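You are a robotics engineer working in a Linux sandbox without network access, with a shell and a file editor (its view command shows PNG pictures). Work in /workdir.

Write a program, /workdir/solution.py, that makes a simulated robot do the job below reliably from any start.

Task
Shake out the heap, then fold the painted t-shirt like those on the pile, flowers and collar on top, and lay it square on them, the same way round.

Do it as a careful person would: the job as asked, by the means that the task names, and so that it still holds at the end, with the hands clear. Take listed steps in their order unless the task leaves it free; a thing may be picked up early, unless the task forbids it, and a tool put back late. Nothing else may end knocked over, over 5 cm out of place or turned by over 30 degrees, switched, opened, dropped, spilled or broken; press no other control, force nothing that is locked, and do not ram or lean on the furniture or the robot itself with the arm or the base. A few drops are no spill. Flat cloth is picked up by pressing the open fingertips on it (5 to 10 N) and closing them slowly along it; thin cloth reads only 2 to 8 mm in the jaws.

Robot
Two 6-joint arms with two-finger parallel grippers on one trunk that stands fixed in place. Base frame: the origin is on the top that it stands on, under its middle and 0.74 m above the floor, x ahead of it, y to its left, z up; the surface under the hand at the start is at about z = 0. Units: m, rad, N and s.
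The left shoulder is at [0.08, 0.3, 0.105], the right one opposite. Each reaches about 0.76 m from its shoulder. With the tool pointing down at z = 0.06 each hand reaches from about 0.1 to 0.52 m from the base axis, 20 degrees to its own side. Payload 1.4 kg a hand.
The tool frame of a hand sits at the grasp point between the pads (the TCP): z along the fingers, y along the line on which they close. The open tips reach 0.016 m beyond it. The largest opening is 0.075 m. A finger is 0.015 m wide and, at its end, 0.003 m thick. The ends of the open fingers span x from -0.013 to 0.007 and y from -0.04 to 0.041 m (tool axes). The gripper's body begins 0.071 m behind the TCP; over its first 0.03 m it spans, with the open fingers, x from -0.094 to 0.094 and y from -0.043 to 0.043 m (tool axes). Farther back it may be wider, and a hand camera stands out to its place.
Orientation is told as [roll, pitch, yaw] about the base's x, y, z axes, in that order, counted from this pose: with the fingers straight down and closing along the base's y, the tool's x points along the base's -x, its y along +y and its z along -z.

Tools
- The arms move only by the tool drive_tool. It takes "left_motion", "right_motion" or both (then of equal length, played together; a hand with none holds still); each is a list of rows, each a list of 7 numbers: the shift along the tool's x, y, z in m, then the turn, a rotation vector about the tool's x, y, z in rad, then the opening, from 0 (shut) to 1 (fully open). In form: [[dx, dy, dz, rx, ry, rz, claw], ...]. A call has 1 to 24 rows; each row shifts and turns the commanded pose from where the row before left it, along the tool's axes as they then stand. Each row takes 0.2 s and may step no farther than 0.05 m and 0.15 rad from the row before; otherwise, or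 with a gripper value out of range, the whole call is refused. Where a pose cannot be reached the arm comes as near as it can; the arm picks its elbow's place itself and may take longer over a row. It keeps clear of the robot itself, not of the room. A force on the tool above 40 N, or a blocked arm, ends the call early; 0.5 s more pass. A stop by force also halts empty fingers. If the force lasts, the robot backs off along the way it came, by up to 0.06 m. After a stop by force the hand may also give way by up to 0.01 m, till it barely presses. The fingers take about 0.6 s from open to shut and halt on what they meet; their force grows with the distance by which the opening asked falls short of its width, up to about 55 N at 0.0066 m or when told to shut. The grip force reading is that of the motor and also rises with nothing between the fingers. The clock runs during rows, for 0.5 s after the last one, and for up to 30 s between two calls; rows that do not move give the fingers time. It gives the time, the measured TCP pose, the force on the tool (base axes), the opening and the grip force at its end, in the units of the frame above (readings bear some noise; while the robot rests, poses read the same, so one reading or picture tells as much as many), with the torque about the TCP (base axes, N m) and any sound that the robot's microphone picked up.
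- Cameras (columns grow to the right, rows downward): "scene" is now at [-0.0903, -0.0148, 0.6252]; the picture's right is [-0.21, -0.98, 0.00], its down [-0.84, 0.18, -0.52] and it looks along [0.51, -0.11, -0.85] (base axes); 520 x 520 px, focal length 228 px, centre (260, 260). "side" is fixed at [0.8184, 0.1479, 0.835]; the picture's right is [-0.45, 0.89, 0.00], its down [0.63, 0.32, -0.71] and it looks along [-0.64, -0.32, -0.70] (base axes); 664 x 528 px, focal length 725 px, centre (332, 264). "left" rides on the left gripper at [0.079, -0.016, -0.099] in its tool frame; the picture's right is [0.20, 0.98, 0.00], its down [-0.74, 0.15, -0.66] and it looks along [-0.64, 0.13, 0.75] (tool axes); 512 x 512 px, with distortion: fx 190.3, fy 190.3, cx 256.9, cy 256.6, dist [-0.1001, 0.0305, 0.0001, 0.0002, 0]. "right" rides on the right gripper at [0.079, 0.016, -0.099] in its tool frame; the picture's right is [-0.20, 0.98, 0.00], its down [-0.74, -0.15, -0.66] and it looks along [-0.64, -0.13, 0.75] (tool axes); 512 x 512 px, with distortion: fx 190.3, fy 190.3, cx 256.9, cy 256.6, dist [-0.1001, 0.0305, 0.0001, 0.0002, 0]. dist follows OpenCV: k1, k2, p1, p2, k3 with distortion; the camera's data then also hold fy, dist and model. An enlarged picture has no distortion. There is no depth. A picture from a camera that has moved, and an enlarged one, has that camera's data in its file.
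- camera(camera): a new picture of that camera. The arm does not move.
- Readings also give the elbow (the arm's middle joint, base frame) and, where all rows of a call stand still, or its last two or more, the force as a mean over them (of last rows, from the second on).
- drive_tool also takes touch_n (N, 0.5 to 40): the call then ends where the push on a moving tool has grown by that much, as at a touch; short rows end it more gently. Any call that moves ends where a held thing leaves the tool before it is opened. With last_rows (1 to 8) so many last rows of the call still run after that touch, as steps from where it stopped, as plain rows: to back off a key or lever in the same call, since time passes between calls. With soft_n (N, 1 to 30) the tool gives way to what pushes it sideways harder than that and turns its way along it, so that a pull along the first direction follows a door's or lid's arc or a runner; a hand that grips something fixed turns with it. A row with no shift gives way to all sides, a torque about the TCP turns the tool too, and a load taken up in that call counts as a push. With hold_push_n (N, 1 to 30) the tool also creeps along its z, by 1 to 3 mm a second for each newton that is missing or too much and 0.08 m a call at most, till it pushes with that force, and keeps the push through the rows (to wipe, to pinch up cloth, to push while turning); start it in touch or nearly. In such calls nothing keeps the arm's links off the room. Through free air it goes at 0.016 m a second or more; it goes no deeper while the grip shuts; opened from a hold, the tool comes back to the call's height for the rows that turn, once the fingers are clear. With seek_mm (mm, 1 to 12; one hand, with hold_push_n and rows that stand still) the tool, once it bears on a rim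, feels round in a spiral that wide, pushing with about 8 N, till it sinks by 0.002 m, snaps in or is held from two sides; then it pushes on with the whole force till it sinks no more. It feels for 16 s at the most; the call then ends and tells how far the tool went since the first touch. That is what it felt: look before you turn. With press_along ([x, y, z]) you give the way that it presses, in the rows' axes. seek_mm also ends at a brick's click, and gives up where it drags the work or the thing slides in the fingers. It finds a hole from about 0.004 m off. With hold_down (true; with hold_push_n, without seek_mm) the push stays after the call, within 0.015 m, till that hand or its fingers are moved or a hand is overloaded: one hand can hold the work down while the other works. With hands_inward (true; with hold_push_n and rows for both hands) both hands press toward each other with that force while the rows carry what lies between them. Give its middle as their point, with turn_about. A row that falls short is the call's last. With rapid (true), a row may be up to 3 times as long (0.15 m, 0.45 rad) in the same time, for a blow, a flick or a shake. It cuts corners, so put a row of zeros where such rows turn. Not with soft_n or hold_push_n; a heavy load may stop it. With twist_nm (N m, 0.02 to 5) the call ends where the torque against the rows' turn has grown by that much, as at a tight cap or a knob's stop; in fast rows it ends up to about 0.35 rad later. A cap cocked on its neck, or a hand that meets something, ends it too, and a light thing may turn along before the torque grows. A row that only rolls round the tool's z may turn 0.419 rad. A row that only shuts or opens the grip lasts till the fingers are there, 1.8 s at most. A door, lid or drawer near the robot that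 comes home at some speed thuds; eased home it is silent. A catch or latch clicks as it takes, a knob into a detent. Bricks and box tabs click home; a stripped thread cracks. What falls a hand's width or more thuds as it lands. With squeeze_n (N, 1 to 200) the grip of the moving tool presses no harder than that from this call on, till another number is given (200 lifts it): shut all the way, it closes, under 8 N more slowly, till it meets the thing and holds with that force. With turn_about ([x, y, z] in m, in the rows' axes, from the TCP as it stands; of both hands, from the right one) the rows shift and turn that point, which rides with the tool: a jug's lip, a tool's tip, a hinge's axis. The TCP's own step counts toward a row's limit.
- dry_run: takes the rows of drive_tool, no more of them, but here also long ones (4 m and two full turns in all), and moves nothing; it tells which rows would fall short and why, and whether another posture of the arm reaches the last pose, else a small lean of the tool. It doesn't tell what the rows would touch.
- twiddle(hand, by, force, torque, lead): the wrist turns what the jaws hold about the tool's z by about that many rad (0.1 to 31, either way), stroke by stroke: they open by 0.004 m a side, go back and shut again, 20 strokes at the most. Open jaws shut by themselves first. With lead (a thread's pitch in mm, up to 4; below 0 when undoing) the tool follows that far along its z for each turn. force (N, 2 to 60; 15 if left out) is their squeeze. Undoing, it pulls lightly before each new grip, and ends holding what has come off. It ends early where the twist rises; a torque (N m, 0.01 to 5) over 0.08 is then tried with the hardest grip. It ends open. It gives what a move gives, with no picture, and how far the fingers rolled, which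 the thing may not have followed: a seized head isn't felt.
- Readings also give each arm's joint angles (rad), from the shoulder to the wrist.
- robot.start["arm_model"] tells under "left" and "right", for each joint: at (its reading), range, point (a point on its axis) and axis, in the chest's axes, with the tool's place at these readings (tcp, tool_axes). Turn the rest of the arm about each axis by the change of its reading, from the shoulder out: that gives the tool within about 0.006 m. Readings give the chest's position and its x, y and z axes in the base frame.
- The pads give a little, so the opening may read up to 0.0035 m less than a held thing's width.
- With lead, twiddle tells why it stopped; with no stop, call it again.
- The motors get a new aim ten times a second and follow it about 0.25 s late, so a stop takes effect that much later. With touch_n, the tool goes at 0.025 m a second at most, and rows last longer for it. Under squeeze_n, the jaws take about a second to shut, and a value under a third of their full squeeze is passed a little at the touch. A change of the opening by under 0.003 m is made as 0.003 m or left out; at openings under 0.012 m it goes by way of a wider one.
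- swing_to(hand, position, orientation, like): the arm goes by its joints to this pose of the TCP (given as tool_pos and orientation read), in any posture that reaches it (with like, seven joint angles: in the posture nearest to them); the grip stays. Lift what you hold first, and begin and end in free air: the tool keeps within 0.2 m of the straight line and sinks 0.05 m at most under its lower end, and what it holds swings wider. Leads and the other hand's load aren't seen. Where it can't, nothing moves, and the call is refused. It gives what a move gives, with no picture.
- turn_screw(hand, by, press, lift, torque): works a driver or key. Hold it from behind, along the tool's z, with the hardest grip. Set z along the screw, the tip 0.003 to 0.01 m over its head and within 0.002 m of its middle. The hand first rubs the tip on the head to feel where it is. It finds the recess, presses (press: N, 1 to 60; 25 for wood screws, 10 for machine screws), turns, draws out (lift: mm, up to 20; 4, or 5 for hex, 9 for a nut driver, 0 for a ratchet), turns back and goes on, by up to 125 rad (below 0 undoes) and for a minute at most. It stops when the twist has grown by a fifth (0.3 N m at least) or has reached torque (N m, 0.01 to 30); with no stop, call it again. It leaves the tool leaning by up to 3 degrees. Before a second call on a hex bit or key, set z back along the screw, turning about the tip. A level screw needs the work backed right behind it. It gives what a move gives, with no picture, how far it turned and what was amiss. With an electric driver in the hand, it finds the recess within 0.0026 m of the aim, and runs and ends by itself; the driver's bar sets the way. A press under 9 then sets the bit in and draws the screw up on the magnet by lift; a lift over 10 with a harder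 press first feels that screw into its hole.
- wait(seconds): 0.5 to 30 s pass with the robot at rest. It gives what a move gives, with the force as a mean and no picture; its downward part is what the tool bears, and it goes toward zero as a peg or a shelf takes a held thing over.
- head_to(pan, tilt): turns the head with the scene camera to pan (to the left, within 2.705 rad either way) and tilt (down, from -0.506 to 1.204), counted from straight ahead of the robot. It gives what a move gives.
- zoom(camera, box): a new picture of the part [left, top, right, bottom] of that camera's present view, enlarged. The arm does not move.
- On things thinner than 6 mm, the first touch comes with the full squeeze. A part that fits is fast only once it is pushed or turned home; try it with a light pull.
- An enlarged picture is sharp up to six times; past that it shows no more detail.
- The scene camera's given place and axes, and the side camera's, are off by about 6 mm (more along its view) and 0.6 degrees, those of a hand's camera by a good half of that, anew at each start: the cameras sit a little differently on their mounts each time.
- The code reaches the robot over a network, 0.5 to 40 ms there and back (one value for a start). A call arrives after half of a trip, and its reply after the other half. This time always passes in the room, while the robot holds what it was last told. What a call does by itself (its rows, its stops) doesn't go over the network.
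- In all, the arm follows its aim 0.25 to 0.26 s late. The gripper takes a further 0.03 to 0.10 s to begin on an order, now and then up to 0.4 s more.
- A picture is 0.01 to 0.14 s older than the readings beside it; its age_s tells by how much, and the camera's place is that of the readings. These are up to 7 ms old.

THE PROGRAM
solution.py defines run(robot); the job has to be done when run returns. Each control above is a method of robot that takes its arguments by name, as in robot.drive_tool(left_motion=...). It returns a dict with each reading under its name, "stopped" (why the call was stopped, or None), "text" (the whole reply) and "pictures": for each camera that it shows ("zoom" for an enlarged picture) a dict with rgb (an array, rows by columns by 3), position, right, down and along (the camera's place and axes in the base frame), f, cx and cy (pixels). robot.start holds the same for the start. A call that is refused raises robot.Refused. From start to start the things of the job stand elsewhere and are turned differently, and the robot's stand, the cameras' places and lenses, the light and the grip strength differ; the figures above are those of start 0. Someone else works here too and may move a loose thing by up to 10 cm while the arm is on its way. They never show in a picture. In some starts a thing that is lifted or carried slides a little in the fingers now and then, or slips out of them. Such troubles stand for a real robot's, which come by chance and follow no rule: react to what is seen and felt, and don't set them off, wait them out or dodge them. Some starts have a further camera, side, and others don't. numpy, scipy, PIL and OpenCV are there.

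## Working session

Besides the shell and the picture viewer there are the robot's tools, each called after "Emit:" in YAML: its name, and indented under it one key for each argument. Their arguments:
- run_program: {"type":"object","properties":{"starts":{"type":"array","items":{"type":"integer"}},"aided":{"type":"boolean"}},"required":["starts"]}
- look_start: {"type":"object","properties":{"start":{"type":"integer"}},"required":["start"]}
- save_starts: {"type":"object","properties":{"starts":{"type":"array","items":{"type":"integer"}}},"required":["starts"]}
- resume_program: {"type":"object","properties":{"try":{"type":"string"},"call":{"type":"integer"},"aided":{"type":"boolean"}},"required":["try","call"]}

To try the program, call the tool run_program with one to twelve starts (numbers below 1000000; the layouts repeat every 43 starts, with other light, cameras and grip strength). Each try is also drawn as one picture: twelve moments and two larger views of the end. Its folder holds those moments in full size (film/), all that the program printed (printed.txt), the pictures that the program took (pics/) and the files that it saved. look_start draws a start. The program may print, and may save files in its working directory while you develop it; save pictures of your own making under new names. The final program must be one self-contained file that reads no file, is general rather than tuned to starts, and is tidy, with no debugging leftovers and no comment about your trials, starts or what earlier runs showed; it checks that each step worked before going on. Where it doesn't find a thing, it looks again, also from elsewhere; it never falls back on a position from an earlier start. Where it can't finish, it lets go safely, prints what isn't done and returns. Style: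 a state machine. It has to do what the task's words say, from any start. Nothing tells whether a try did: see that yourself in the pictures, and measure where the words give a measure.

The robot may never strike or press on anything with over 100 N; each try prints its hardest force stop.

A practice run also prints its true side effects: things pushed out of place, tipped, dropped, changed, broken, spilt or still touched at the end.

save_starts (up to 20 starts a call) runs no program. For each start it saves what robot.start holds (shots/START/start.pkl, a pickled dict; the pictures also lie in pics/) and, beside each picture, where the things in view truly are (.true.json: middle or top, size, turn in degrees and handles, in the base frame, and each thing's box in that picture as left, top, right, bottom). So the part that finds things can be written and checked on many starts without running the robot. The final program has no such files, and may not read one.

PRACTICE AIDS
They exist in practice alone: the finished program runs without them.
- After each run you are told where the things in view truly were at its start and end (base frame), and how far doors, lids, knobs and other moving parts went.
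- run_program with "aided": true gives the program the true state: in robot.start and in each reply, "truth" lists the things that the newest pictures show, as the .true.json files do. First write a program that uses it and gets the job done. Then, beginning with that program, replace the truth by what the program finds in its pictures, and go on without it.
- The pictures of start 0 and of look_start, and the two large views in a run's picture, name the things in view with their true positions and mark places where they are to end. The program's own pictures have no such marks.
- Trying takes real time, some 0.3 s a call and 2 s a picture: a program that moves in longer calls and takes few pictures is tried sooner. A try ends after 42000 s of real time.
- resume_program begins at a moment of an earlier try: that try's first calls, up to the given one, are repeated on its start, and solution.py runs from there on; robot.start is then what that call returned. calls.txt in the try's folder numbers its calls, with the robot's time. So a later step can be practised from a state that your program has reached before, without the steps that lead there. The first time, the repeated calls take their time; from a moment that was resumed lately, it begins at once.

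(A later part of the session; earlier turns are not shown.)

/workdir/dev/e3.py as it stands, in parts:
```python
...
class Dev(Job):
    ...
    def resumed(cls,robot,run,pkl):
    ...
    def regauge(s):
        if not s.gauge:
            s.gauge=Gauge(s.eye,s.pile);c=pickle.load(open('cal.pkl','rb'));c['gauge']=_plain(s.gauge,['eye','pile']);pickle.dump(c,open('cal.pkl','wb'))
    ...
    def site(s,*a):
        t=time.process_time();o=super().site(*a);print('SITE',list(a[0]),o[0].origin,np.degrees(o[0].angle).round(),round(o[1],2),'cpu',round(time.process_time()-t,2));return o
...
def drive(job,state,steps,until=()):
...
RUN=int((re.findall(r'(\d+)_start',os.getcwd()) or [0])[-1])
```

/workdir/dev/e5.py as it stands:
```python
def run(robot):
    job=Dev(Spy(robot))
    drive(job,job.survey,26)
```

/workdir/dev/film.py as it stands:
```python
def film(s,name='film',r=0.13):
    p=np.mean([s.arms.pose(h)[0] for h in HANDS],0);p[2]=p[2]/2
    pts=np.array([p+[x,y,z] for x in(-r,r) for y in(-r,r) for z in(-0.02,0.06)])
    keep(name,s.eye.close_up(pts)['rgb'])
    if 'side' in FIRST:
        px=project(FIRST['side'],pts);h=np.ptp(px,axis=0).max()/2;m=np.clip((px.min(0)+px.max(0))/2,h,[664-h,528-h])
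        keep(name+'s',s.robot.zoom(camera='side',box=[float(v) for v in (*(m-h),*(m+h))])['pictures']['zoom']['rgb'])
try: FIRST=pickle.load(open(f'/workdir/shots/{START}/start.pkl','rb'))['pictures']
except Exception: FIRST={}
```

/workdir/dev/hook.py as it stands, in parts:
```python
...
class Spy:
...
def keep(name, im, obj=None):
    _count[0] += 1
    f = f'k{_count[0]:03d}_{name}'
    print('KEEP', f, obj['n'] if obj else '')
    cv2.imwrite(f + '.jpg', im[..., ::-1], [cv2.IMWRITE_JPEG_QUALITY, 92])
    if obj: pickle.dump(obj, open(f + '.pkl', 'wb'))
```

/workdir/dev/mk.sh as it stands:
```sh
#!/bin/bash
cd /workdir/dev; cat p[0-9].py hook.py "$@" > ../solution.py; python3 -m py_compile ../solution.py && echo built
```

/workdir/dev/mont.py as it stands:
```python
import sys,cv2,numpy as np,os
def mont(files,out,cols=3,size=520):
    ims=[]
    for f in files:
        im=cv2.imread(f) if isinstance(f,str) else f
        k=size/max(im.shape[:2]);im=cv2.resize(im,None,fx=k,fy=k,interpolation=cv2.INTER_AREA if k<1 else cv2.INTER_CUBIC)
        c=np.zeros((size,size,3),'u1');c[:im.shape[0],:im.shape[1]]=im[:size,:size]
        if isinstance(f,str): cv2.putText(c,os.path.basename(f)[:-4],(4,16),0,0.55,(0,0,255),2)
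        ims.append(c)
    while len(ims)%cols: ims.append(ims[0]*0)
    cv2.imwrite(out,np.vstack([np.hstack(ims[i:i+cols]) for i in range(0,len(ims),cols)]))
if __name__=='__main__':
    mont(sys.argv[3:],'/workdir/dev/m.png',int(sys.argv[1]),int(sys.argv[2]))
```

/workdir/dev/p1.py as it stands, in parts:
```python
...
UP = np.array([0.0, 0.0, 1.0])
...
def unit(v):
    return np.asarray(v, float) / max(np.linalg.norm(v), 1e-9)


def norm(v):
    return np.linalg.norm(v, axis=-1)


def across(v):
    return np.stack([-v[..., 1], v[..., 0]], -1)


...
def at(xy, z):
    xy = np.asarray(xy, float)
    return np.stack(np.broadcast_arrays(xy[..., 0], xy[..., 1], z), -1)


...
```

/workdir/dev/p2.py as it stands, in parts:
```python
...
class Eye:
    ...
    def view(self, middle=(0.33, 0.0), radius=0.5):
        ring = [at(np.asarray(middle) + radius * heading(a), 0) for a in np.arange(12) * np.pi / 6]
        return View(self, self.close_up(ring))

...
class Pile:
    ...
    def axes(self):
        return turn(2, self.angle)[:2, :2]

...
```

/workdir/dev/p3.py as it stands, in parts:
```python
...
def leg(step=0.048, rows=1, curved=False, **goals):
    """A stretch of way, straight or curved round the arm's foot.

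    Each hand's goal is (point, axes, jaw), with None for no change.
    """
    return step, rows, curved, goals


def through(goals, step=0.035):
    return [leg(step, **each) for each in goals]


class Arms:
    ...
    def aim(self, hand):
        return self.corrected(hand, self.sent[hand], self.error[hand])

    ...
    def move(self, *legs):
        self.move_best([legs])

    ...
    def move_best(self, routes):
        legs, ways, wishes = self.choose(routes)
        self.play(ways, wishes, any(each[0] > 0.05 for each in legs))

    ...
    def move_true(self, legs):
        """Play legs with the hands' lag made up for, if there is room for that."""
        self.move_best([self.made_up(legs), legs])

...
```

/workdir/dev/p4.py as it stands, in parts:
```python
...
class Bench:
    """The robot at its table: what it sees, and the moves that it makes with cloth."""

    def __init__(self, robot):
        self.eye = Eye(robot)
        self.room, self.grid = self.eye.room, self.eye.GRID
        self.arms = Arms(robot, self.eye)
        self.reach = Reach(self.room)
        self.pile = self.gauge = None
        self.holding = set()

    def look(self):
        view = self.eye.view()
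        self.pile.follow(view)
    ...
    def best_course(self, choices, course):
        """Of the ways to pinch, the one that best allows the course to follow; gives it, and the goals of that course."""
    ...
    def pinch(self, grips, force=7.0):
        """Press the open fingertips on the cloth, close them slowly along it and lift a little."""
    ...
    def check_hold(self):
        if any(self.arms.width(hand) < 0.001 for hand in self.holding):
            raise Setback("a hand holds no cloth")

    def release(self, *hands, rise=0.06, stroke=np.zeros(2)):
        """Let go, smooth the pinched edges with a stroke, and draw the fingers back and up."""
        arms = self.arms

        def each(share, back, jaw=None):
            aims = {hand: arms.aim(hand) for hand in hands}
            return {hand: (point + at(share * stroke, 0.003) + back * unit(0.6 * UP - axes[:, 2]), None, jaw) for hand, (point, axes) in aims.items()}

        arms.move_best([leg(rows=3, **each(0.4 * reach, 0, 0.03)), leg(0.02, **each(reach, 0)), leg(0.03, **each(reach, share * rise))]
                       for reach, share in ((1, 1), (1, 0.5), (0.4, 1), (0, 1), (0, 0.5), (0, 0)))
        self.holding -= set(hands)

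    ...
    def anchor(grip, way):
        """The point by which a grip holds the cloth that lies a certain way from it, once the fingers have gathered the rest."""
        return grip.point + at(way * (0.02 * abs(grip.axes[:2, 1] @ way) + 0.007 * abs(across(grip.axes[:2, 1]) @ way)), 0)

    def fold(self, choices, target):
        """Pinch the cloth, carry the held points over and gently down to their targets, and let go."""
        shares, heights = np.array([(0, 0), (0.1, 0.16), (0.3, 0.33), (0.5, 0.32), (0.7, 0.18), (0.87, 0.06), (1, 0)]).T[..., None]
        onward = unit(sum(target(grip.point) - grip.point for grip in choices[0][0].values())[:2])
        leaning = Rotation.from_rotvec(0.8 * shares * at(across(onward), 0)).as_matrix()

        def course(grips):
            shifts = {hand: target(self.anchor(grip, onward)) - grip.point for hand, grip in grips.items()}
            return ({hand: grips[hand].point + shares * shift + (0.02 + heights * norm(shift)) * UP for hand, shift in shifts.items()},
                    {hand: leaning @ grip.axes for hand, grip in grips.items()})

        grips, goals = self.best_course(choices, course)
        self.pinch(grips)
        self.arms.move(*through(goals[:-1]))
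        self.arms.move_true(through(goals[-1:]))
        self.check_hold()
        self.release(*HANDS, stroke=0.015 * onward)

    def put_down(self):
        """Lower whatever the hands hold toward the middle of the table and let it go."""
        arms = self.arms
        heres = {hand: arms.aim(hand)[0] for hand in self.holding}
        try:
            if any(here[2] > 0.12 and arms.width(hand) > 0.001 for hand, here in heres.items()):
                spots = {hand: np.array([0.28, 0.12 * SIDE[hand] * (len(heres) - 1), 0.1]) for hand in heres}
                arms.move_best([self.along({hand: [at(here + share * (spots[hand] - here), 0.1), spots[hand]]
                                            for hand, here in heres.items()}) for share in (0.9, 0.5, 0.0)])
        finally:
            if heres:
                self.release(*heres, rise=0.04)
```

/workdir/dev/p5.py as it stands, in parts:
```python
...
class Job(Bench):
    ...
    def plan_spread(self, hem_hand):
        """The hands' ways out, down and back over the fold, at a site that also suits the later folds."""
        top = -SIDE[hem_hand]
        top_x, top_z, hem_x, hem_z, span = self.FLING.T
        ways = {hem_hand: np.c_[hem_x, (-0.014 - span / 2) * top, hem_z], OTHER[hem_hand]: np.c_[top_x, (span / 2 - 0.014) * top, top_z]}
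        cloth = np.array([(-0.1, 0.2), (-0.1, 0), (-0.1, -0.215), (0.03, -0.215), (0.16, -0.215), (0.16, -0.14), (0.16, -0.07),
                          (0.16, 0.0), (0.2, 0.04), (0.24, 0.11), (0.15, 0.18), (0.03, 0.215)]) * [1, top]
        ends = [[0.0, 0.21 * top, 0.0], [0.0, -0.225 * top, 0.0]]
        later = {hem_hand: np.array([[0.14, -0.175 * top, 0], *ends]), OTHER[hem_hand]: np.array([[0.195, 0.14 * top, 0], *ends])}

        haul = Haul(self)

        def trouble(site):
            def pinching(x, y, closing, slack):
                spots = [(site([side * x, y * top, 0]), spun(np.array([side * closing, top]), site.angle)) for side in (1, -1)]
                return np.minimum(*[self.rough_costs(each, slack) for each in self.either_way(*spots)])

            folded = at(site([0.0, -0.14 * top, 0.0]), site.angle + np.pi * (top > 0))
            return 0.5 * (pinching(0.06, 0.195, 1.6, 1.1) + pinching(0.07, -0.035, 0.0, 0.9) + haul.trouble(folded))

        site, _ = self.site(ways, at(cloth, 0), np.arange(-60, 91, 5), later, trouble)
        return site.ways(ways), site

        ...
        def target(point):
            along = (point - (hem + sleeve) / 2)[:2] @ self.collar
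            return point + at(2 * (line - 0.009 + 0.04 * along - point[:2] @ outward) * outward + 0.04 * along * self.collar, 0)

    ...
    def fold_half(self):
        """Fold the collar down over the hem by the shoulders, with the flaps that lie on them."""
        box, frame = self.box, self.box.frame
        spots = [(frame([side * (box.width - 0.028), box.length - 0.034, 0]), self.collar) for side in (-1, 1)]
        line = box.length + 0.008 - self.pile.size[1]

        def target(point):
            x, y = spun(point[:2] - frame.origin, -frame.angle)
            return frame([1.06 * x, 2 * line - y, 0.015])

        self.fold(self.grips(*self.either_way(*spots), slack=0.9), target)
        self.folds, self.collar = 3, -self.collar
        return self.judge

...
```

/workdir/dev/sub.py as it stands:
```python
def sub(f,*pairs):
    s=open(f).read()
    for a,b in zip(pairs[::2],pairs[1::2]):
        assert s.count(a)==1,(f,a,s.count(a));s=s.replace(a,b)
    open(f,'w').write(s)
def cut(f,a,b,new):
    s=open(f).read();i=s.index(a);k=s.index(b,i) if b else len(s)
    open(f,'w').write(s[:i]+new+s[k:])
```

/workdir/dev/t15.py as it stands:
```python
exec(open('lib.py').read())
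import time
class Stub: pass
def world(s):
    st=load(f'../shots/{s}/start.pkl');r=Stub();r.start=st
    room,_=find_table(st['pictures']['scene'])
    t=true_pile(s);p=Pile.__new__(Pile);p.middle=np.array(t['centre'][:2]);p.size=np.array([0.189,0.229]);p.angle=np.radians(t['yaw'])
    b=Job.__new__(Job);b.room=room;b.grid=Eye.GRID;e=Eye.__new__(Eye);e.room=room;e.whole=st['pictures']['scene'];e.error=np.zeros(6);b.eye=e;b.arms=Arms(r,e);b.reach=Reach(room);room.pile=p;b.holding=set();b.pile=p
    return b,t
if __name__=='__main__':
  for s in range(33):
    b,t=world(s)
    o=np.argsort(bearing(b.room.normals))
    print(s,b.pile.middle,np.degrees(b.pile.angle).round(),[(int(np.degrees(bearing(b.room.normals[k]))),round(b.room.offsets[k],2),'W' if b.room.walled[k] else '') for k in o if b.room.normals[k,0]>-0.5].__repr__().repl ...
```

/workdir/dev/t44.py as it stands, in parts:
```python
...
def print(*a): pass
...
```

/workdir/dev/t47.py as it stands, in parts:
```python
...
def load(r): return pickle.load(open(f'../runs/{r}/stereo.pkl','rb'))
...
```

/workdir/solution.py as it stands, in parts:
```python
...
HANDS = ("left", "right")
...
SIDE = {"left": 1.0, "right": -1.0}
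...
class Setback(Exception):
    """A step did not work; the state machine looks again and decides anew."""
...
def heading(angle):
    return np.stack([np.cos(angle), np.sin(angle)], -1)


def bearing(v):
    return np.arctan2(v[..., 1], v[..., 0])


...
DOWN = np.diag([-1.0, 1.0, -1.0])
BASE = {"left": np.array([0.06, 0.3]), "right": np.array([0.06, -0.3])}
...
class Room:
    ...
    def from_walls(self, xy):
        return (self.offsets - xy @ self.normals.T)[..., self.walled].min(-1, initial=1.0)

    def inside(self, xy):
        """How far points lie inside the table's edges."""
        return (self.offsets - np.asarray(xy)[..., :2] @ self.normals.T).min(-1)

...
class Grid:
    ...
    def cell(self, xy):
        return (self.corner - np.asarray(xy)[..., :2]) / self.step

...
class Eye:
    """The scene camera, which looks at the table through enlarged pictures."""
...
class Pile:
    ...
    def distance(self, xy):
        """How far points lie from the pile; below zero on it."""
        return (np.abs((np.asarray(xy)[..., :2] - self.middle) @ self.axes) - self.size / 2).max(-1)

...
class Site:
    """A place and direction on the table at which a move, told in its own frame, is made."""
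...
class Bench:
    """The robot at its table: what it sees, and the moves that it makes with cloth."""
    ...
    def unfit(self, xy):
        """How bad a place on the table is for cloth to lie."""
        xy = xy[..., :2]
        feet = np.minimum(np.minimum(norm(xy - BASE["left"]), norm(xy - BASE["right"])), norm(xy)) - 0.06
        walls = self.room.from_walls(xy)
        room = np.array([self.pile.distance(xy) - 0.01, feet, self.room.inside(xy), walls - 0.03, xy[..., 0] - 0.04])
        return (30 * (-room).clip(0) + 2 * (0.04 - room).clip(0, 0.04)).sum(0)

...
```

```bash
cd /workdir/dev && for r in 084_start13 086_start1 087_start5; do echo == $r; awk '/STATE fold_half/{f=1} f{print} /LOOK judge/{if(f)exit}' ../runs/$r/log.txt | tail -12 | cut -c1-260; done
```

```text
== 084_start13
  [lag [3. 2. 3.] [2. 1. 3.] tip [0.351 0.156 0.022] [0.231 0.194 0.022] 0
  [140 drive_tool wall 53 dt 3.9 t 228.4] L [0.2665, -0.1407, 0.0745] F[-3.3, 5.7, -1.8] w 0.0032 R [0.1477, -0.114, 0.066] F[0.0, 1.5, -0.3] w 0.0036
  [lag [ 1. -1. -2.] [-1. -3. -2.] tip [ 0.271 -0.132  0.056] [ 0.146 -0.095  0.056] 0
  [141 drive_tool wall 21 dt 1.4 t 229.8] L [0.2587, -0.1839, 0.0551] F[-5.6, 7.7, -2.4] w 0.0032 R [0.1339, -0.1592, 0.0472] F[0.3, 0.5, 0.6] w 0.0036
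  [lag [-1. -0. -3.] [-2. -4. -2.] tip [ 0.262 -0.177  0.036] [ 0.133 -0.141  0.035] 0
  [142 drive_tool wall 24 dt 1.6 t 231.4] L [0.26, -0.1865, 0.058] F[-0.8, 1.7, -1.5] w 0.0302 R [0.1318, -0.162, 0.0487] F[-0.4, 0.6, -0.4] w 0.0298
  [lag [-2.  2. -3.] [ 0. -1. -1.] tip [ 0.263 -0.179  0.039] [ 0.131 -0.144  0.037] 0
STATE judge call 142 t 231.4 wall 297
  [143 drive_tool wall 28 dt 5.0 t 236.4] L [0.1557, 0.6281, 0.1147] F[-0.2, -2.5, -1.8] w 0.0302 R [0.2575, -0.363, 0.117] F[-0.5, 0.5, 0.5] w 0.0298
  [lag [-1.  3.  3.] [ 1. -1. -1.] tip [0.152 0.625 0.097] [ 0.269 -0.364  0.101] 0
TRUTH [[0.189, -0.208, 0.021], [0.164, -0.204, 0.013], [0.197, -0.102, 0.007], [0.26, -0.101, 0.009]] [0.203, -0.142, 0.03] 0.26 0.067
LOOK judge  area 0.037 pile [0.379 0.374] 209
== 086_start1
  [lag [1. 0. 3.] [-1.  2.  3.] tip [ 0.399 -0.128  0.022] [ 0.298 -0.183  0.022] 0
  [220 drive_tool wall 60 dt 4.1 t 373.1] L [0.2584, 0.1521, 0.0621] F[1.2, -0.9, -0.2] w 0.0049 R [0.1364, 0.0973, 0.068] F[0.6, 1.3, 1.0] w 0.0049
  [lag [-2.  4. -1.] [-2.  4.  2.] tip [0.263 0.137 0.055] [0.153 0.085 0.052] 0
  [221 drive_tool wall 19 dt 1.1 t 374.2] L [0.235, 0.192, 0.0457] F[-0.8, -1.7, -0.4] w 0.0049 R [0.1189, 0.1375, 0.0504] F[0.3, 1.2, 1.9] w 0.0049
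  [lag [-1.  3. -3.] [-7.  1.  3.] tip [0.242 0.178 0.038] [0.135 0.128 0.032] 0
  [222 drive_tool wall 22 dt 1.6 t 375.8] L [0.2342, 0.194, 0.0448] F[-0.4, -0.6, -0.5] w 0.0295 R [0.1155, 0.1386, 0.0526] F[0.3, 1.0, 0.5] w 0.0297
  [lag [-0.  1.  1.] [-3. -1.  4.] tip [0.241 0.18  0.037] [0.132 0.129 0.034] 0
STATE judge call 222 t 375.8 wall 291
  [223 drive_tool wall 27 dt 4.8 t 380.6] L [0.3115, 0.3014, 0.1746] F[-2.2, -0.4, -1.5] w 0.0295 R [0.3496, -0.383, 0.112] F[-2.9, -0.1, -2.0] w 0.0297
  [lag [0. 2. 0.] [ 1. -0.  5.] tip [0.32  0.298 0.16 ] [ 0.345 -0.389  0.095] 0
TRUTH [[0.159, 0.213, 0.017], [0.177, 0.205, 0.011], [0.257, 0.159, 0.01], [0.127, 0.135, 0.019]] [0.215, 0.125, 0.033] 0.24 0.065
LOOK judge  area 0.036 pile [ 0.518 -0.23 ] 154
== 087_start5
  [lag [ 2. -1. -1.] [-0. -0.  0.] tip [ 0.406 -0.095  0.026] [ 0.302 -0.159  0.025] 0
  [193 drive_tool wall 49 dt 4.0 t 336.1] L [0.2384, 0.1727, 0.0661] F[0.5, -1.3, 0.6] w 0.0029 R [0.1363, 0.0928, 0.0725] F[0.1, -7.0, -1.3] w 0.0042
  [lag [ 2.  1. -2.] [-2.  4. -2.] tip [0.248 0.162 0.056] [0.14  0.098 0.056] 0
  [194 drive_tool wall 21 dt 1.1 t 337.2] L [0.2156, 0.2093, 0.0465] F[0.9, -1.4, 1.2] w 0.0029 R [0.1136, 0.132, 0.0481] F[0.2, 3.0, 0.8] w 0.0042
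  [lag [ 2.  2. -3.] [-4.  4. -1.] tip [0.227 0.202 0.036] [0.116 0.142 0.033] 0
  [195 drive_tool wall 23 dt 1.5 t 338.7] L [0.2169, 0.2119, 0.0463] F[-0.1, -1.3, 0.2] w 0.0298 R [0.1118, 0.1341, 0.0496] F[0.6, -0.6, 0.2] w 0.0294
  [lag [ 1. -1.  0.] [-3.  2.  1.] tip [0.228 0.205 0.036] [0.114 0.144 0.035] 0
STATE judge call 195 t 338.7 wall 284
  [196 drive_tool wall 34 dt 3.5 t 342.2] L [0.3903, 0.3291, 0.1164] F[-3.5, -1.3, -1.2] w 0.0298 R [0.5577, -0.15, 0.1671] F[1.9, 0.4, 1.1] w 0.0294
  [lag [ 1.  1. -2.] [ 3.  2. -0.] tip [0.397 0.333 0.102] [ 0.573 -0.143  0.16 ] 0
TRUTH [[0.134, 0.219, 0.012], [0.154, 0.211, 0.016], [0.229, 0.178, 0.01], [0.121, 0.165, 0.033]] [0.175, 0.135, 0.055] 0.2 0.059
LOOK judge  area 0.03 pile [0.603 0.168] 188
```

```bash
cd /workdir/dev && python3 z.py 3 480 ../runs/085_start17/k002_judge.jpg ../runs/085_start17/k004_judge.jpg ../runs/086_start1/k002_judge.jpg ../runs/083_start8/k002_judge.jpg ../runs/084_start13/k002_judge.jpg ../runs/087_start5/k002_judge.jpg; cat z.py; grep -E 'route|course|BOX|OWN' ../runs/085_start17/log.txt | cut -c1-200; python3 - <<'E'
import json,glob,numpy as np
for s in range(33):
    f=glob.glob(f'/workdir/shots/{s}/pics/*scene.true.json')[0];T=json.load(open(f));T=T if isinstance(T,list) else T.get('things',T)
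    P=[t for t in T if t['name'].startswith('folded')]
    if P: print(s,P[0]['centre'][:2],round(P[0]['yaw']%360),end=' | ')
E
```

```text
"""usage: z.py cols size files  (pkl -> close-up of the shirt, jpg as it is)"""
import sys,pickle,cv2,numpy as np
from mont import mont
ims=[]
for f in sys.argv[3:]:
    if not f.endswith('.pkl'): ims.append(f);continue
    d=pickle.load(open(f,'rb'));im=d['pic']['rgb'][...,::-1]
    b=cv2.morphologyEx((im[...,0].astype(int)-im[...,2]>45).astype('u1'),cv2.MORPH_OPEN,np.ones((3,3)))
    n,l,st,c=cv2.connectedComponentsWithStats(b);x,y,w,h,_=st[1+st[1:,4].argmax()];r=max(w,h)//2+12;cx,cy=x+w//2,y+h//2
    im=im[max(cy-r,0):cy+r,max(cx-r,0):cx+r]
    im=np.ascontiguousarray(np.clip(im*1.35,0,255).astype('u1'));cv2.putText(im,f.split('/')[-2].replace('start','s')+' '+f.split('/')[-1][1:4],(3,12),0,r/500+0.1,(0,0,255),1)
    ims.append(im)
mont(ims,'m.png',int(sys.argv[1]),int(sys.argv[2]))
  course 0.2 0.2 0.0 [[0.0, -0.0, 0.5], [0.0, -0.0, -1.2]]
  course 0.6 0.3 0.0 [[0.0, -0.0, -1.8], [0.0, -0.0, -1.2]]
  course 1.9 0.2 0.0 [[0.0, -0.0, 0.5], [0.3, 0.5, 1.0]]
  course 2.3 0.3 0.0 [[0.0, -0.0, -1.8], [0.3, 0.5, 1.0]]
BOX [ 0.257 -0.044] 13.0 [0.19  0.424 0.953]
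  course 1.0 1.8 0.0 [[-0.0, 0.2, -1.5], [0.1, 0.1, 0.6]]
  course 1.5 2.6 0.0 [[-0.1, 0.2, -1.2], [0.1, -0.3, -1.1]]
  course 1.9 2.0 0.0 [[0.1, -0.1, -1.0], [0.1, -0.4, 1.8]]
  course 1.9 2.6 0.0 [[0.0, -0.0, 1.1], [0.1, -0.4, 1.8]]
  course 2.6 2.3 0.0 [[0.0, -0.0, 0.9], [0.2, -0.4, -1.2]]
BOX [ 0.283 -0.168] -169.0 [0.192 0.208 0.962]
  route 1 True [ 0.255 -0.15   1.047] 6.0
  course 1.3 19.1 0.001 [[0.0, -0.0, -1.8], [-0.1, -0.3, 1.2]]
  course 1.6 18.4 0.0 [[0.2, 0.2, 0.8], [-0.0, -0.1, 1.2]]
OWN corners [[-81, -120, 58], [97, -120, 61], [98, 86, 46], [-88, 77, 50]] neck [11, 57, 55] hem,cuffs [[-22, 74, 54], [41, 83, 50], [74, -18, 52], [-95, -32, 38]] top 0.088 est [-1, 0, 0]
0 [0.589, -0.306] 146 | 1 [0.513, -0.234] 154 | 2 [0.542, 0.139] 162 | 3 [0.558, 0.186] 147 | 4 [0.537, 0.2] 192 | 5 [0.59, 0.162] 188 | 6 [0.52, 0.153] 207 | 7 [0.487, -0.223] 110 | 8 [0.56, 0.184] 205 | 9 [0.496, 0.227] 166 | 10 [0.519, 0.132] 210 | 11 [0.38, 0.403] 229 | 12 [0.568, 0.194] 213 | 13 [0.378, 0.366] 209 | 14 [0.561, 0.135] 188 | 15 [0.512, -0.183] 121 | 16 [0.535, -0.264] 153 | 17 [0.49, -0.306] 134 | 18 [0.604, -0.247] 135 | 19 [0.511, -0.262] 145 | 20 [0.506, -0.16] 131 | 21 [0.613, 0.212] 184 | 22 [0.578, 0.167] 159 | 23 [0.534, -0.173] 129 | 24 [0.544, 0.156] 193 | 25 [0.564, 0.126] 199 | 26 [0.549, 0.212] 178 | 27 [0.559, 0.175] 195 | 28 [0.52, 0.212] 187 | 29 [0.548, 0.177] 161 | 30 [0.509, 0.221] 200 | 31 [0.524, 0.187] 147 | 32 [0.612, -0.22] 126 | 
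```

View /workdir/dev/m.png

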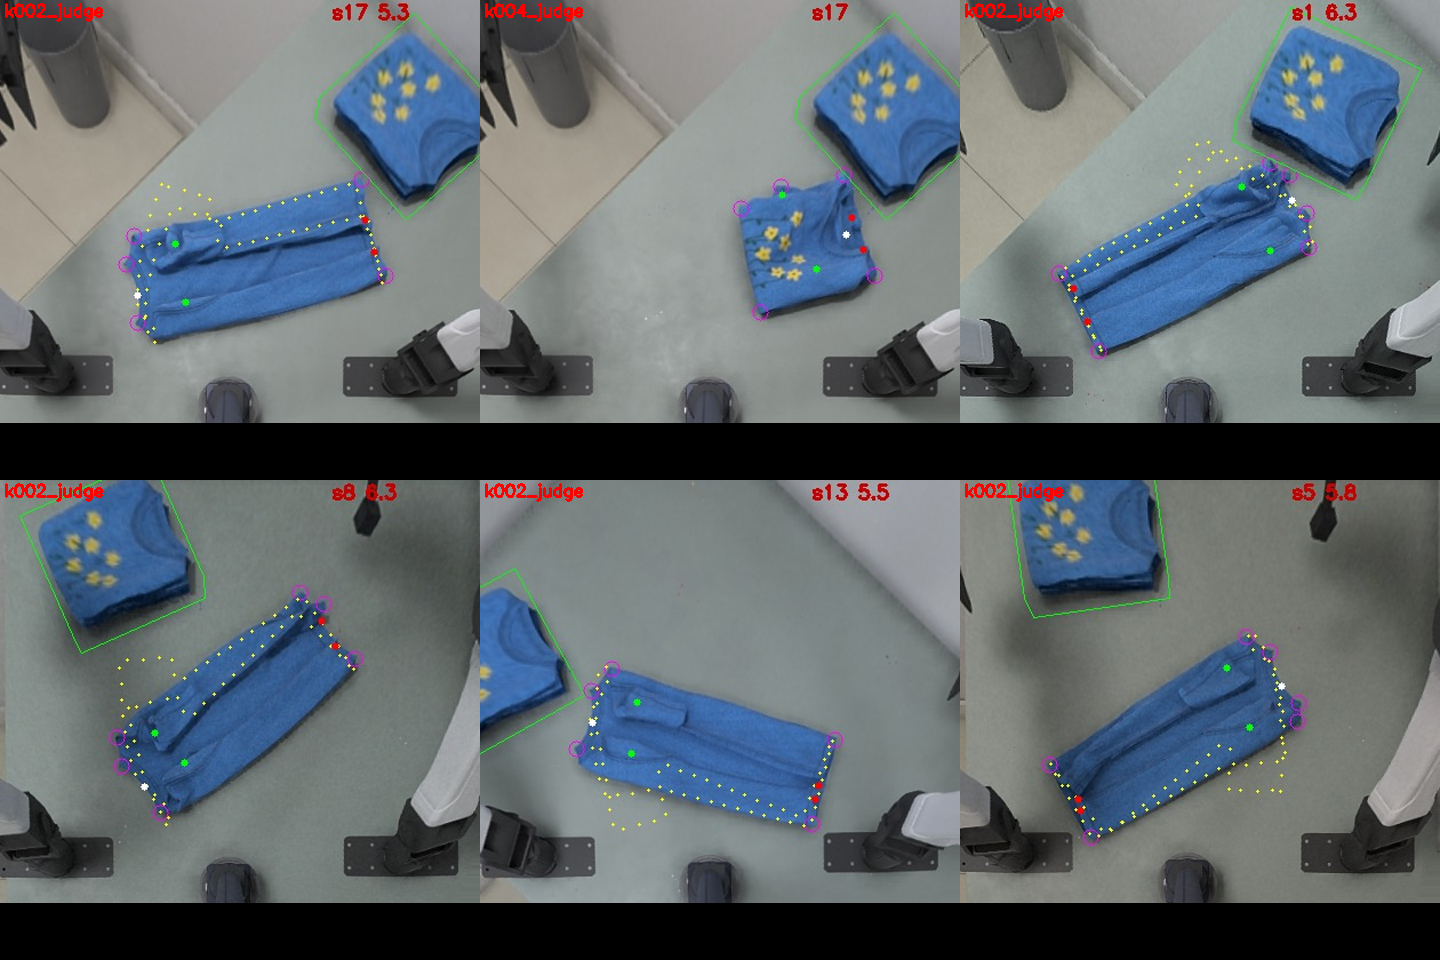

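```bash
cd /workdir/dev && cat sub.py && python3 - <<'E'
from sub import *
cut('p4.py','    def fold(self, choices, target):','    def put_down(self):','''    def fold(self, choices, target):
        """Pinch the cloth, carry the held points over and gently down to their targets, and stroke them open in letting go."""
        shares, heights, strokes, rises = self.ARCH.T[..., None]
        onward = unit(sum(target(grip.point) - grip.point for grip in choices[0][0].values())[:2])
        leaning = Rotation.from_rotvec(0.8 * shares * at(across(onward), 0)).as_matrix()

        def course(grips):
            shifts = {hand: target(self.anchor(grip, onward)) - grip.point for hand, grip in grips.items()}
            return ({hand: grips[hand].point + shares * shift + strokes * at(onward, 0) + (0.02 + heights * norm(shift) + rises) * UP
                     for hand, shift in shifts.items()}, {hand: leaning @ grip.axes for hand, grip in grips.items()})

        grips, goals = self.best_course(choices, course)
        self.pinch(grips)
        self.arms.move(*through(goals[:-3]))
        self.arms.move_true(through(goals[-3:-2]))
        self.check_hold()
        self.arms.move_true([leg(rows=3, **{hand: (point, axes, 0.03) for hand, (point, axes, _) in goals[-3].items()}), *through(goals[-2:], 0.02)])
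        self.holding = set()

''')
sub('p4.py','''    """The robot at its table: what it sees, and the moves that it makes with cloth."""
''','''    """The robot at its table: what it sees, and the moves that it makes with cloth."""
    # The way of a fold: its share and height as parts of the whole shift, then a stroke onward and a rise in metres.
    ARCH = np.array([(0, 0, 0, 0), (0.1, 0.16, 0, 0), (0.3, 0.33, 0, 0), (0.5, 0.32, 0, 0), (0.7, 0.18, 0, 0), (0.87, 0.06, 0, 0),
                     (1, 0, 0, 0), (1, 0, 0.02, 0.004), (1, 0, 0.04, 0.05)])
''')
sub('p4.py','''    def release(self, *hands, rise=0.06, stroke=np.zeros(2)):
        """Let go, smooth the pinched edges with a stroke, and draw the fingers back and up."""
        arms = self.arms

        def each(share, back, jaw=None):
            aims = {hand: arms.aim(hand) for hand in hands}
            return {hand: (point + at(share * stroke, 0.003) + back * unit(0.6 * UP - axes[:, 2]), None, jaw) for hand, (point, axes) in aims.items()}

        arms.move_best([leg(rows=3, **each(0.4 * reach, 0, 0.03)), leg(0.02, **each(reach, 0)), leg(0.03, **each(reach, share * rise))]
                       for reach, share in ((1, 1), (1, 0.5), (0.4, 1), (0, 1), (0, 0.5), (0, 0)))
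''','''    def release(self, *hands, rise=0.06):
        """Let go, and draw the fingers back and up."""
        def each(back, slant=0, jaw=None):
            aims = {hand: self.arms.aim(hand) for hand in hands}
            return {hand: (point + 0.003 * UP + back * unit(0.6 * UP - slant * axes[:, 2]), None, jaw) for hand, (point, axes) in aims.items()}

        self.arms.move_best([leg(rows=4, **each(0, jaw=0.03)), leg(0.03, **each(share * rise, slant))]
                            for share, slant in ((1, 1), (1, 0), (0.5, 1), (0.5, 0), (0, 0)))
''')
sub('p5.py','line = box.length + 0.008 - self.pile.size[1]','line = box.length - 0.014 - self.pile.size[1]')
E
cat > r.py <<'E'
V={88:('084_start13','k002_judge'),89:('086_start1','k002_judge'),90:('087_start5','k002_judge'),91:('085_start17','k002_judge'),92:('083_start8','k002_judge')}.get(RUN)
class X(Dev):
    def judge(s):
        o=super().judge()
        if s.folds>2: keep('top',s.eye.view(s.sight.middle,0.24 if s.folds<3 else 0.17).picture['rgb'])
        return o if o!=s.shake_out else None
def run(robot):
    job=X.resumed(Spy(robot),*V[:2]);job.regauge()
    drive(job,job.judge,7)
E
./mk.sh e3.py film.py r.py; cat t39.py; for r in 084_start13 086_start1 087_start5 085_start17 083_start8; do python3 t39.py $r/k002_judge 2>&1 | cut -c1-150 | grep -E 'course|Setback|SETBACK|Error|STATE|faults' | head -12; done
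```

```text
def sub(f,*pairs):
    s=open(f).read()
    for a,b in zip(pairs[::2],pairs[1::2]):
        assert s.count(a)==1,(f,a,s.count(a));s=s.replace(a,b)
    open(f,'w').write(s)
def cut(f,a,b,new):
    s=open(f).read();i=s.index(a);k=s.index(b,i) if b else len(s)
    open(f,'w').write(s[:i]+new+s[k:])
built
"""dry-run states from kept looks: t39.py name..."""
from st import *
import traceback
Arms.play=S._play
for n in sys.argv[1:]:
    j=state(n);print('=====',n);f=j.judge
    try:
        for i in range(3):
            j.state=f.__name__;print('STATE',j.state);f=f()
            if i==0: print('misfit',round(j.lie.misfit*1000,1))
            if f.__name__=='judge': break
    except Setback as e: print('SETBACK',e)
STATE judge
STATE fold_half
  course 3.3 116.0 0.026 [[0.1, -0.2, 1.8], [0.4, 0.0, 0.1]]
  course 3.4 236.9 0.048 [[-0.1, 0.1, -1.0], [0.4, -0.3, -0.5]]
  course 3.6 115.4 0.026 [[0.0, -0.1, 1.8], [0.4, -0.2, -0.4]]
  course 3.8 386.0 0.058 [[0.1, -0.1, -1.0], [0.5, 0.1, 0.1]]
  course 6.8 150.1 0.03 [[-0.0, 0.1, -1.5], [0.5, -0.6, -0.8]]
SETBACK the hands have no room for the next move
STATE judge
STATE fold_half
  course 4.4 45.1 0.016 [[0.4, 0.3, 0.6], [0.0, 0.2, -1.8]]
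  course 4.8 49.3 0.016 [[0.5, -0.1, -0.1], [0.0, -0.2, 1.7]]
  course 6.2 17.8 0.011 [[0.4, 0.6, 0.9], [0.1, 0.1, 1.0]]
  course 9.1 48.6 0.023 [[0.8, -0.4, -0.4], [0.2, -0.2, -0.7]]
  faults [0.009, 0.011] {'left': array([0.21, 0.25, 0.09]), 'right': array([0.1 , 0.2 , 0.09])}
STATE judge
STATE fold_half
  course 3.4 243.4 0.032 [[0.3, 0.3, 0.8], [0.0, 0.2, -1.8]]
  course 4.5 247.1 0.032 [[0.4, -0.0, -0.0], [0.1, 0.3, -1.8]]
  course 4.8 193.2 0.028 [[0.3, 0.4, 1.0], [-0.2, -0.5, 1.1]]
  course 6.6 196.4 0.028 [[0.5, -0.2, -0.3], [-0.3, -0.6, 1.1]]
  course 7.3 368.4 0.051 [[0.7, 0.2, 0.2], [-0.0, -0.1, 1.2]]
  course 7.5 300.4 0.046 [[0.6, -0.4, -0.5], [0.2, 0.2, 0.8]]
SETBACK the hands have no room for the next move
STATE judge
STATE fold_half
  course 1.0 4.2 0.0 [[-0.0, 0.2, -1.5], [0.1, 0.1, 0.6]]
  course 1.5 5.9 0.0 [[-0.1, 0.2, -1.2], [0.1, -0.3, -1.1]]
  course 1.9 4.2 0.0 [[0.1, -0.1, -1.0], [0.1, -0.4, 1.8]]
  course 1.9 5.7 0.002 [[0.0, -0.0, 1.1], [0.1, -0.4, 1.8]]
  course 2.6 6.9 0.0 [[0.0, -0.0, 0.9], [0.2, -0.4, -1.2]]
STATE judge
STATE fold_half
  course 1.0 4.3 0.001 [[0.0, 0.2, -1.8], [0.1, -0.0, -0.0]]
  course 1.2 9.5 0.0 [[-0.2, 0.2, -0.9], [-0.0, -0.1, -1.8]]
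  course 1.7 6.7 0.0 [[0.1, 0.3, 1.2], [0.0, -0.0, -1.6]]
```

```bash
cd /workdir/dev && ls -t *.py | head -30 | tr '\n' ' '; cat st.py; grep -l plan_spread t*.py
```

```text
r.py p5.py p4.py t50.py rows.py e3.py p2.py t47.py t46.py t45.py film.py t44.py t43.py t42.py t41.py t40.py t39.py e5.py t38.py st.py p3.py t37.py t31.py rect.py t36.py t35.py p1.py sub.py t34.py t33.py """Load a kept state into a Job on the stand-in: j=state('059_start0/k005_judge')"""
import sys,os,pickle,numpy as np,builtins
from fake import Fake
os.makedirs('/tmp/000_start0',exist_ok=True);_d=os.getcwd();os.chdir('/tmp/000_start0');sys.path.insert(0,'/workdir')
import solution as S
from solution import *
os.chdir(_d);S.print=print=builtins.print;S.keep=lambda *a:None
def state(name,cls=None):
    run,pk=name.split('/');st=int(run.split('start')[1]);k=pickle.load(open(f'/workdir/runs/{name}.pkl','rb'))
    r=Fake(st);r.o=dict(k['arms']['reply']);r.o['truth']=k['truth'];r.start=dict(r.o);r.truth=k['truth'];r.n=0;r.clock=0
    r.shirt=lambda:None
    c=pickle.load(open(f'/workdir/runs/{run}/cal.pkl','rb'));r.zoom=lambda **_:dict(pictures={'zoom':k['pic']},text='');r.pic=c['whole']
    os.chdir('/tmp/000_start0');j=(cls or S.Dev).resumed(r,run,pk);os.chdir(_d);j.true=next((t for t in k['truth'] or [] if t['name'].startswith('painted t')),None)
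    return j
t17.py
t31.py
t37.py
t40.py
t41.py
t43.py
t44.py
```

```bash
cd /workdir/dev && cat t37.py; echo ------; cat t44.py; echo -----; cat t43.py
```

```text
from t15 import *
import sys,builtins
from types import SimpleNamespace as NS
_plan=Arms.plan
def dbg(s,legs,unchecked=0):
    out=_plan(s,legs,unchecked)
    if unchecked and out[2]>0.014 and DBG:
        ways,_,marks=s.trace(legs)
        for h in HANDS: ways[h][:,3:6]=s.room.lean_along(h,ways[h][:,:3],ways[h][:,3:6])
        P={h:(w[:,:3],tool_axes(h,w[:,:3],w[:,3:6])) for h,w in ways.items()}
        F=np.array([s.room.fault(h,*P[h]) for h in HANDS]+[crowding(P['left'],P['right'])]);F[:,:marks[1]]=0
        k,i=np.unravel_index(F.argmax(),F.shape)
        builtins.print('   worst',['left','right','crowd'][k],i,marks,F[k,i].round(3),ways['left'][i,:6].round(2),ways['right'][i,:6].round(2),'clear',[s.room.clearance(forward(h,inverse(h,*P[h]))[2])[i].round(3) for h in HANDS])
    return out
Arms.plan=dbg
for s in map(int,sys.argv[1:]):
    j,_=world(s);DBG=0
    for h in HANDS: j.arms.sent[h]=(np.array([0.35,0.33*SIDE[h],0.16]),DOWN)
    hem='right';got=[];j.site=lambda *a:(got.append(Bench.site(j,*a)),got[-1])[1]
    j.plan_spread(hem);S,c=got[0];top=-SIDE[hem];collar=top*across(heading(S.angle));DBG=1;print('START',s,S.origin,np.degrees(S.angle))
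    j.collar=collar;sp=[(S([sd*0.06,0.195*top,0]),0.6*collar+sd*heading(S.angle)) for sd in(-1,1)]
    def pin(g,*a): raise Setback('ok')
    j.pinch=pin
    try: j.fold(j.grips(*j.either_way(*sp)),lambda p:p+at(-0.405*collar,0.015),0.55)
    except Setback as e: print(e)
    j.collar=-collar;j.box=NS(frame=Site(S([0,-0.14*top,0])[:2],bearing(j.collar)-np.pi/2),width=0.095,length=0.12)
    try: j.stack()
    except Setback as e: print(e)
------
"""best spread site per angle"""
from t15 import *
import builtins
out=builtins.print
def print(*a): pass
for s in map(int,sys.argv[2:]):
  j,_=world(s);hem={'r':'right','l':'left'}[sys.argv[1]];top=-SIDE[hem]
  for h in HANDS: j.arms.sent[h]=(np.array([0.35,0.33*SIDE[h],0.16]),DOWN)
  got=[]
  j.site=lambda *a:(got.append(a),(Site(np.zeros(2),0.),0))[1]
  j.plan_spread(hem);ways,cloth,angles,later,trouble=got[0]
  out('==',s)
  for a in range(-70,41,10):
    S,c=next(j.sites(ways,cloth,np.radians([a]),later,trouble));w=S.ways(ways)
    sp=S(np.vstack([*later.values()]))
    out(a,S.origin,round(c,1),'cloth',j.unfit(S(cloth)).sum().round(1),'trouble',trouble(Site(S.origin[None],np.array([S.angle]))).round(1),'ways',*[j.reach.cost(h,w[h]).round(1) for h in HANDS],'later',*[j.reach.cost(h,S(later[h])).round(1) for h in HANDS],'pile',j.pile.distance(sp).min().round(3),'edge',j.room.inside(sp).min().round(3),flush=True)
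-----
"""draw planned spread"""
from t15 import *
import builtins
out=builtins.print
def print(*a): pass
ims=[]
for s in map(int,sys.argv[1:]):
  j,_=world(s);hem='right';top=1
  for h in HANDS: j.arms.sent[h]=(np.array([0.35,0.33*SIDE[h],0.16]),DOWN)
  got=[]
  j.site=lambda *a:(got.append((a,Bench.site(j,*a))),got[-1][1])[1]
  w,S=j.plan_spread(hem);(ways,cloth,angles,later,trouble),(_,cost)=got[0]
  g=Eye.GRID;im=np.full(g.shape+(3,),90,'u1');im[j.room.inside(g.xy)>0]=220;im[j.room.from_walls(g.xy)<0]=(60,60,160);im[j.pile.distance(g.xy)<0]=(200,120,40)
  P=lambda c:np.round(g.cell(c)[...,::-1]).astype(np.int32)
  cv2.polylines(im,[P(S(cloth))],True,(200,0,0),2)
  cv2.arrowedLine(im,tuple(P(j.pile.middle).tolist()),tuple(P(j.pile.middle+0.1*across(heading(j.pile.angle))).tolist()),(0,0,0),2)
  for h in HANDS: cv2.circle(im,tuple(P(BASE[h]).tolist()),30,(0,0,0),-1);cv2.polylines(im,[P(w[h])],False,(0,140,0),1)
  cv2.circle(im,tuple(P(np.zeros(2)).tolist()),25,(0,0,0),-1)
  cv2.putText(im,f'{s} {cost:.1f}',(10,30),0,1,(255,255,255),2);ims.append(im)
  far=S(np.array([(0.146,-0.2,0),(0.138,0.172,0),(0.2,0.16,0)]))
  out(s,'cloth',j.unfit(S(cloth)).sum().round(1),'trouble',trouble(Site(S.origin[None],np.array([S.angle]))),'ways',[j.reach.cost(h,w[h]).round(1) for h in HANDS],'later',[j.reach.cost(h,S(later[h])).round(1) for h in HANDS],j.pile.distance(far))
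mont(ims,'m.png',3,500)
```

```bash
cd /workdir/dev && cat t15.py | head -30 && python3 - <<'E'
from sub import *
sub('p5.py','''            return 0.5 * (pinching(0.06, 0.195, 1.6, 1.1) + pinching(0.07, -0.035, 0.0, 0.9) + haul.trouble(folded))''',
'''            return 0.5 * (pinching(0.065, 0.18, 0.0, 0.9) + pinching(0.066, -0.25, 0.0, 3.0) + pinching(0.07, -0.04, 0.0, 0.9) + haul.trouble(folded))''',
'''(0.16, 0.0), (0.2, 0.04), (0.24, 0.11), (0.15, 0.18), (0.03, 0.215)]) * [1, top]''','''(0.16, 0.0), (0.2, 0.04), (0.24, 0.11), (0.15, 0.18), (0.03, 0.215), (-0.08, -0.26), (0.08, -0.26)]) * [1, top]''')
E
./mk.sh e3.py e5.py
cat > t51.py <<'E'
"""plan the spread in a layout and dry-run the later moves"""
from t15 import *
import sys,builtins
from types import SimpleNamespace as NS
import solution
out=builtins.print
L=[]
solution.print=lambda *a,**k:L.append(a)
ims=[]
for s in map(int,sys.argv[2:]):
    j,_=world(s)
    for h in HANDS: j.arms.sent[h]=(np.array([0.35,0.33*SIDE[h],0.16]),DOWN)
    hem={'r':'right','l':'left'}[sys.argv[1]];got=[];j.site=lambda *a:(got.append((a,Bench.site(j,*a))),got[-1][1])[1]
    w,S=j.plan_spread(hem);(ways,cloth,angles,later,trouble),(_,c)=got[0];top=-SIDE[hem];collar=top*across(heading(S.angle))
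    def pin(g,*a): raise Setback('ok')
    j.pinch=pin;res=[]
    def go(f):
        L.clear()
        try: f()
        except Setback as e:
            cs=[(a[1]+.25*a[2]+300*a[3],a[3]) for a in L if a[0]=='  course'];rs=[a[1:] for a in L if a[0]=='  route']
            res.append(f"{'ok' if str(e)=='ok' else 'FAIL'} {min(cs)[0] if cs else -1:.1f}/{min(cs)[1] if cs else -1:.3f}"+(f' route#{len(rs)} {rs[-1]}' if rs else ''))
    j.collar=collar;j.box=NS(frame=Site(S.origin,bearing(collar)-np.pi/2),width=0.095,length=0.212);go(j.fold_half)
    j.collar=-collar;j.box=NS(frame=Site(S([0,-0.14*top,0])[:2],bearing(j.collar)-np.pi/2),width=0.095,length=0.12);go(j.stack)
    out(s,S.origin,np.degrees(S.angle).round(),'cost',round(c,1),'cloth',j.unfit(S(cloth)).sum().round(1),'|',' | '.join(res),flush=True)
    g=Eye.GRID;im=np.full(g.shape+(3,),90,'u1');im[j.room.inside(g.xy)>0]=220;im[j.room.from_walls(g.xy)<0]=(60,60,160);im[j.pile.distance(g.xy)<0]=(200,120,40)
    P=lambda c:np.round(g.cell(c)[...,::-1]).astype(np.int32)
    cv2.polylines(im,[P(S(cloth[:12]))],True,(200,0,0),2)
    cv2.arrowedLine(im,tuple(P(j.pile.middle).tolist()),tuple(P(j.pile.middle+0.1*across(heading(j.pile.angle))).tolist()),(0,0,0),2)
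    for h in HANDS: cv2.circle(im,tuple(P(BASE[h]).tolist()),30,(0,0,0),-1);cv2.polylines(im,[P(w[h])],False,(0,140,0),1)
    cv2.circle(im,tuple(P(np.zeros(2)).tolist()),25,(0,0,0),-1)
    cv2.putText(im,f'{s} {c:.1f}',(10,30),0,1,(255,255,255),2);cv2.imwrite(f'/tmp/site{s}.png',im)
E
(timeout 560 python3 t51.py r 0 1 7 15 16 17 18 19 20 23 32 > /tmp/a.txt 2>&1 &  timeout 560 python3 t51.py r 11 13 2 3 5 6 8 9 10 12 21 25 30 31 > /tmp/b.txt 2>&1; wait); cat /tmp/a.txt /tmp/b.txt | cut -c1-200
```

```text
exec(open('lib.py').read())
import time
class Stub: pass
def world(s):
    st=load(f'../shots/{s}/start.pkl');r=Stub();r.start=st
    room,_=find_table(st['pictures']['scene'])
    t=true_pile(s);p=Pile.__new__(Pile);p.middle=np.array(t['centre'][:2]);p.size=np.array([0.189,0.229]);p.angle=np.radians(t['yaw'])
    b=Job.__new__(Job);b.room=room;b.grid=Eye.GRID;e=Eye.__new__(Eye);e.room=room;e.whole=st['pictures']['scene'];e.error=np.zeros(6);b.eye=e;b.arms=Arms(r,e);b.reach=Reach(room);room.pile=p;b.holding=set();b.pile=p
    return b,t
if __name__=='__main__':
  for s in range(33):
    b,t=world(s)
    o=np.argsort(bearing(b.room.normals))
    print(s,b.pile.middle,np.degrees(b.pile.angle).round(),[(int(np.degrees(bearing(b.room.normals[k]))),round(b.room.offsets[k],2),'W' if b.room.walled[k] else '') for k in o if b.room.normals[k,0]>-0.5].__repr__().replace('np.float64',''),[round(float(b.room.clearance(b.arms.balls(h))),3) for h in HANDS])
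built
Traceback (most recent call last):
  File "/workdir/dev/t51.py", line 5, in <module>
    import solution
  File "/workdir/solution.py", line 1772, in <module>
    START = int(re.findall(r'start(\d+)', os.getcwd())[-1])
                ~~~~~~~~~~~~~~~~~~~~~~~~~~~~~~~~~~~~~~^^^^
IndexError: list index out of range
Traceback (most recent call last):
  File "/workdir/dev/t51.py", line 5, in <module>
    import solution
  File "/workdir/solution.py", line 1772, in <module>
    START = int(re.findall(r'start(\d+)', os.getcwd())[-1])
                ~~~~~~~~~~~~~~~~~~~~~~~~~~~~~~~~~~~~~~^^^^
IndexError: list index out of range
```

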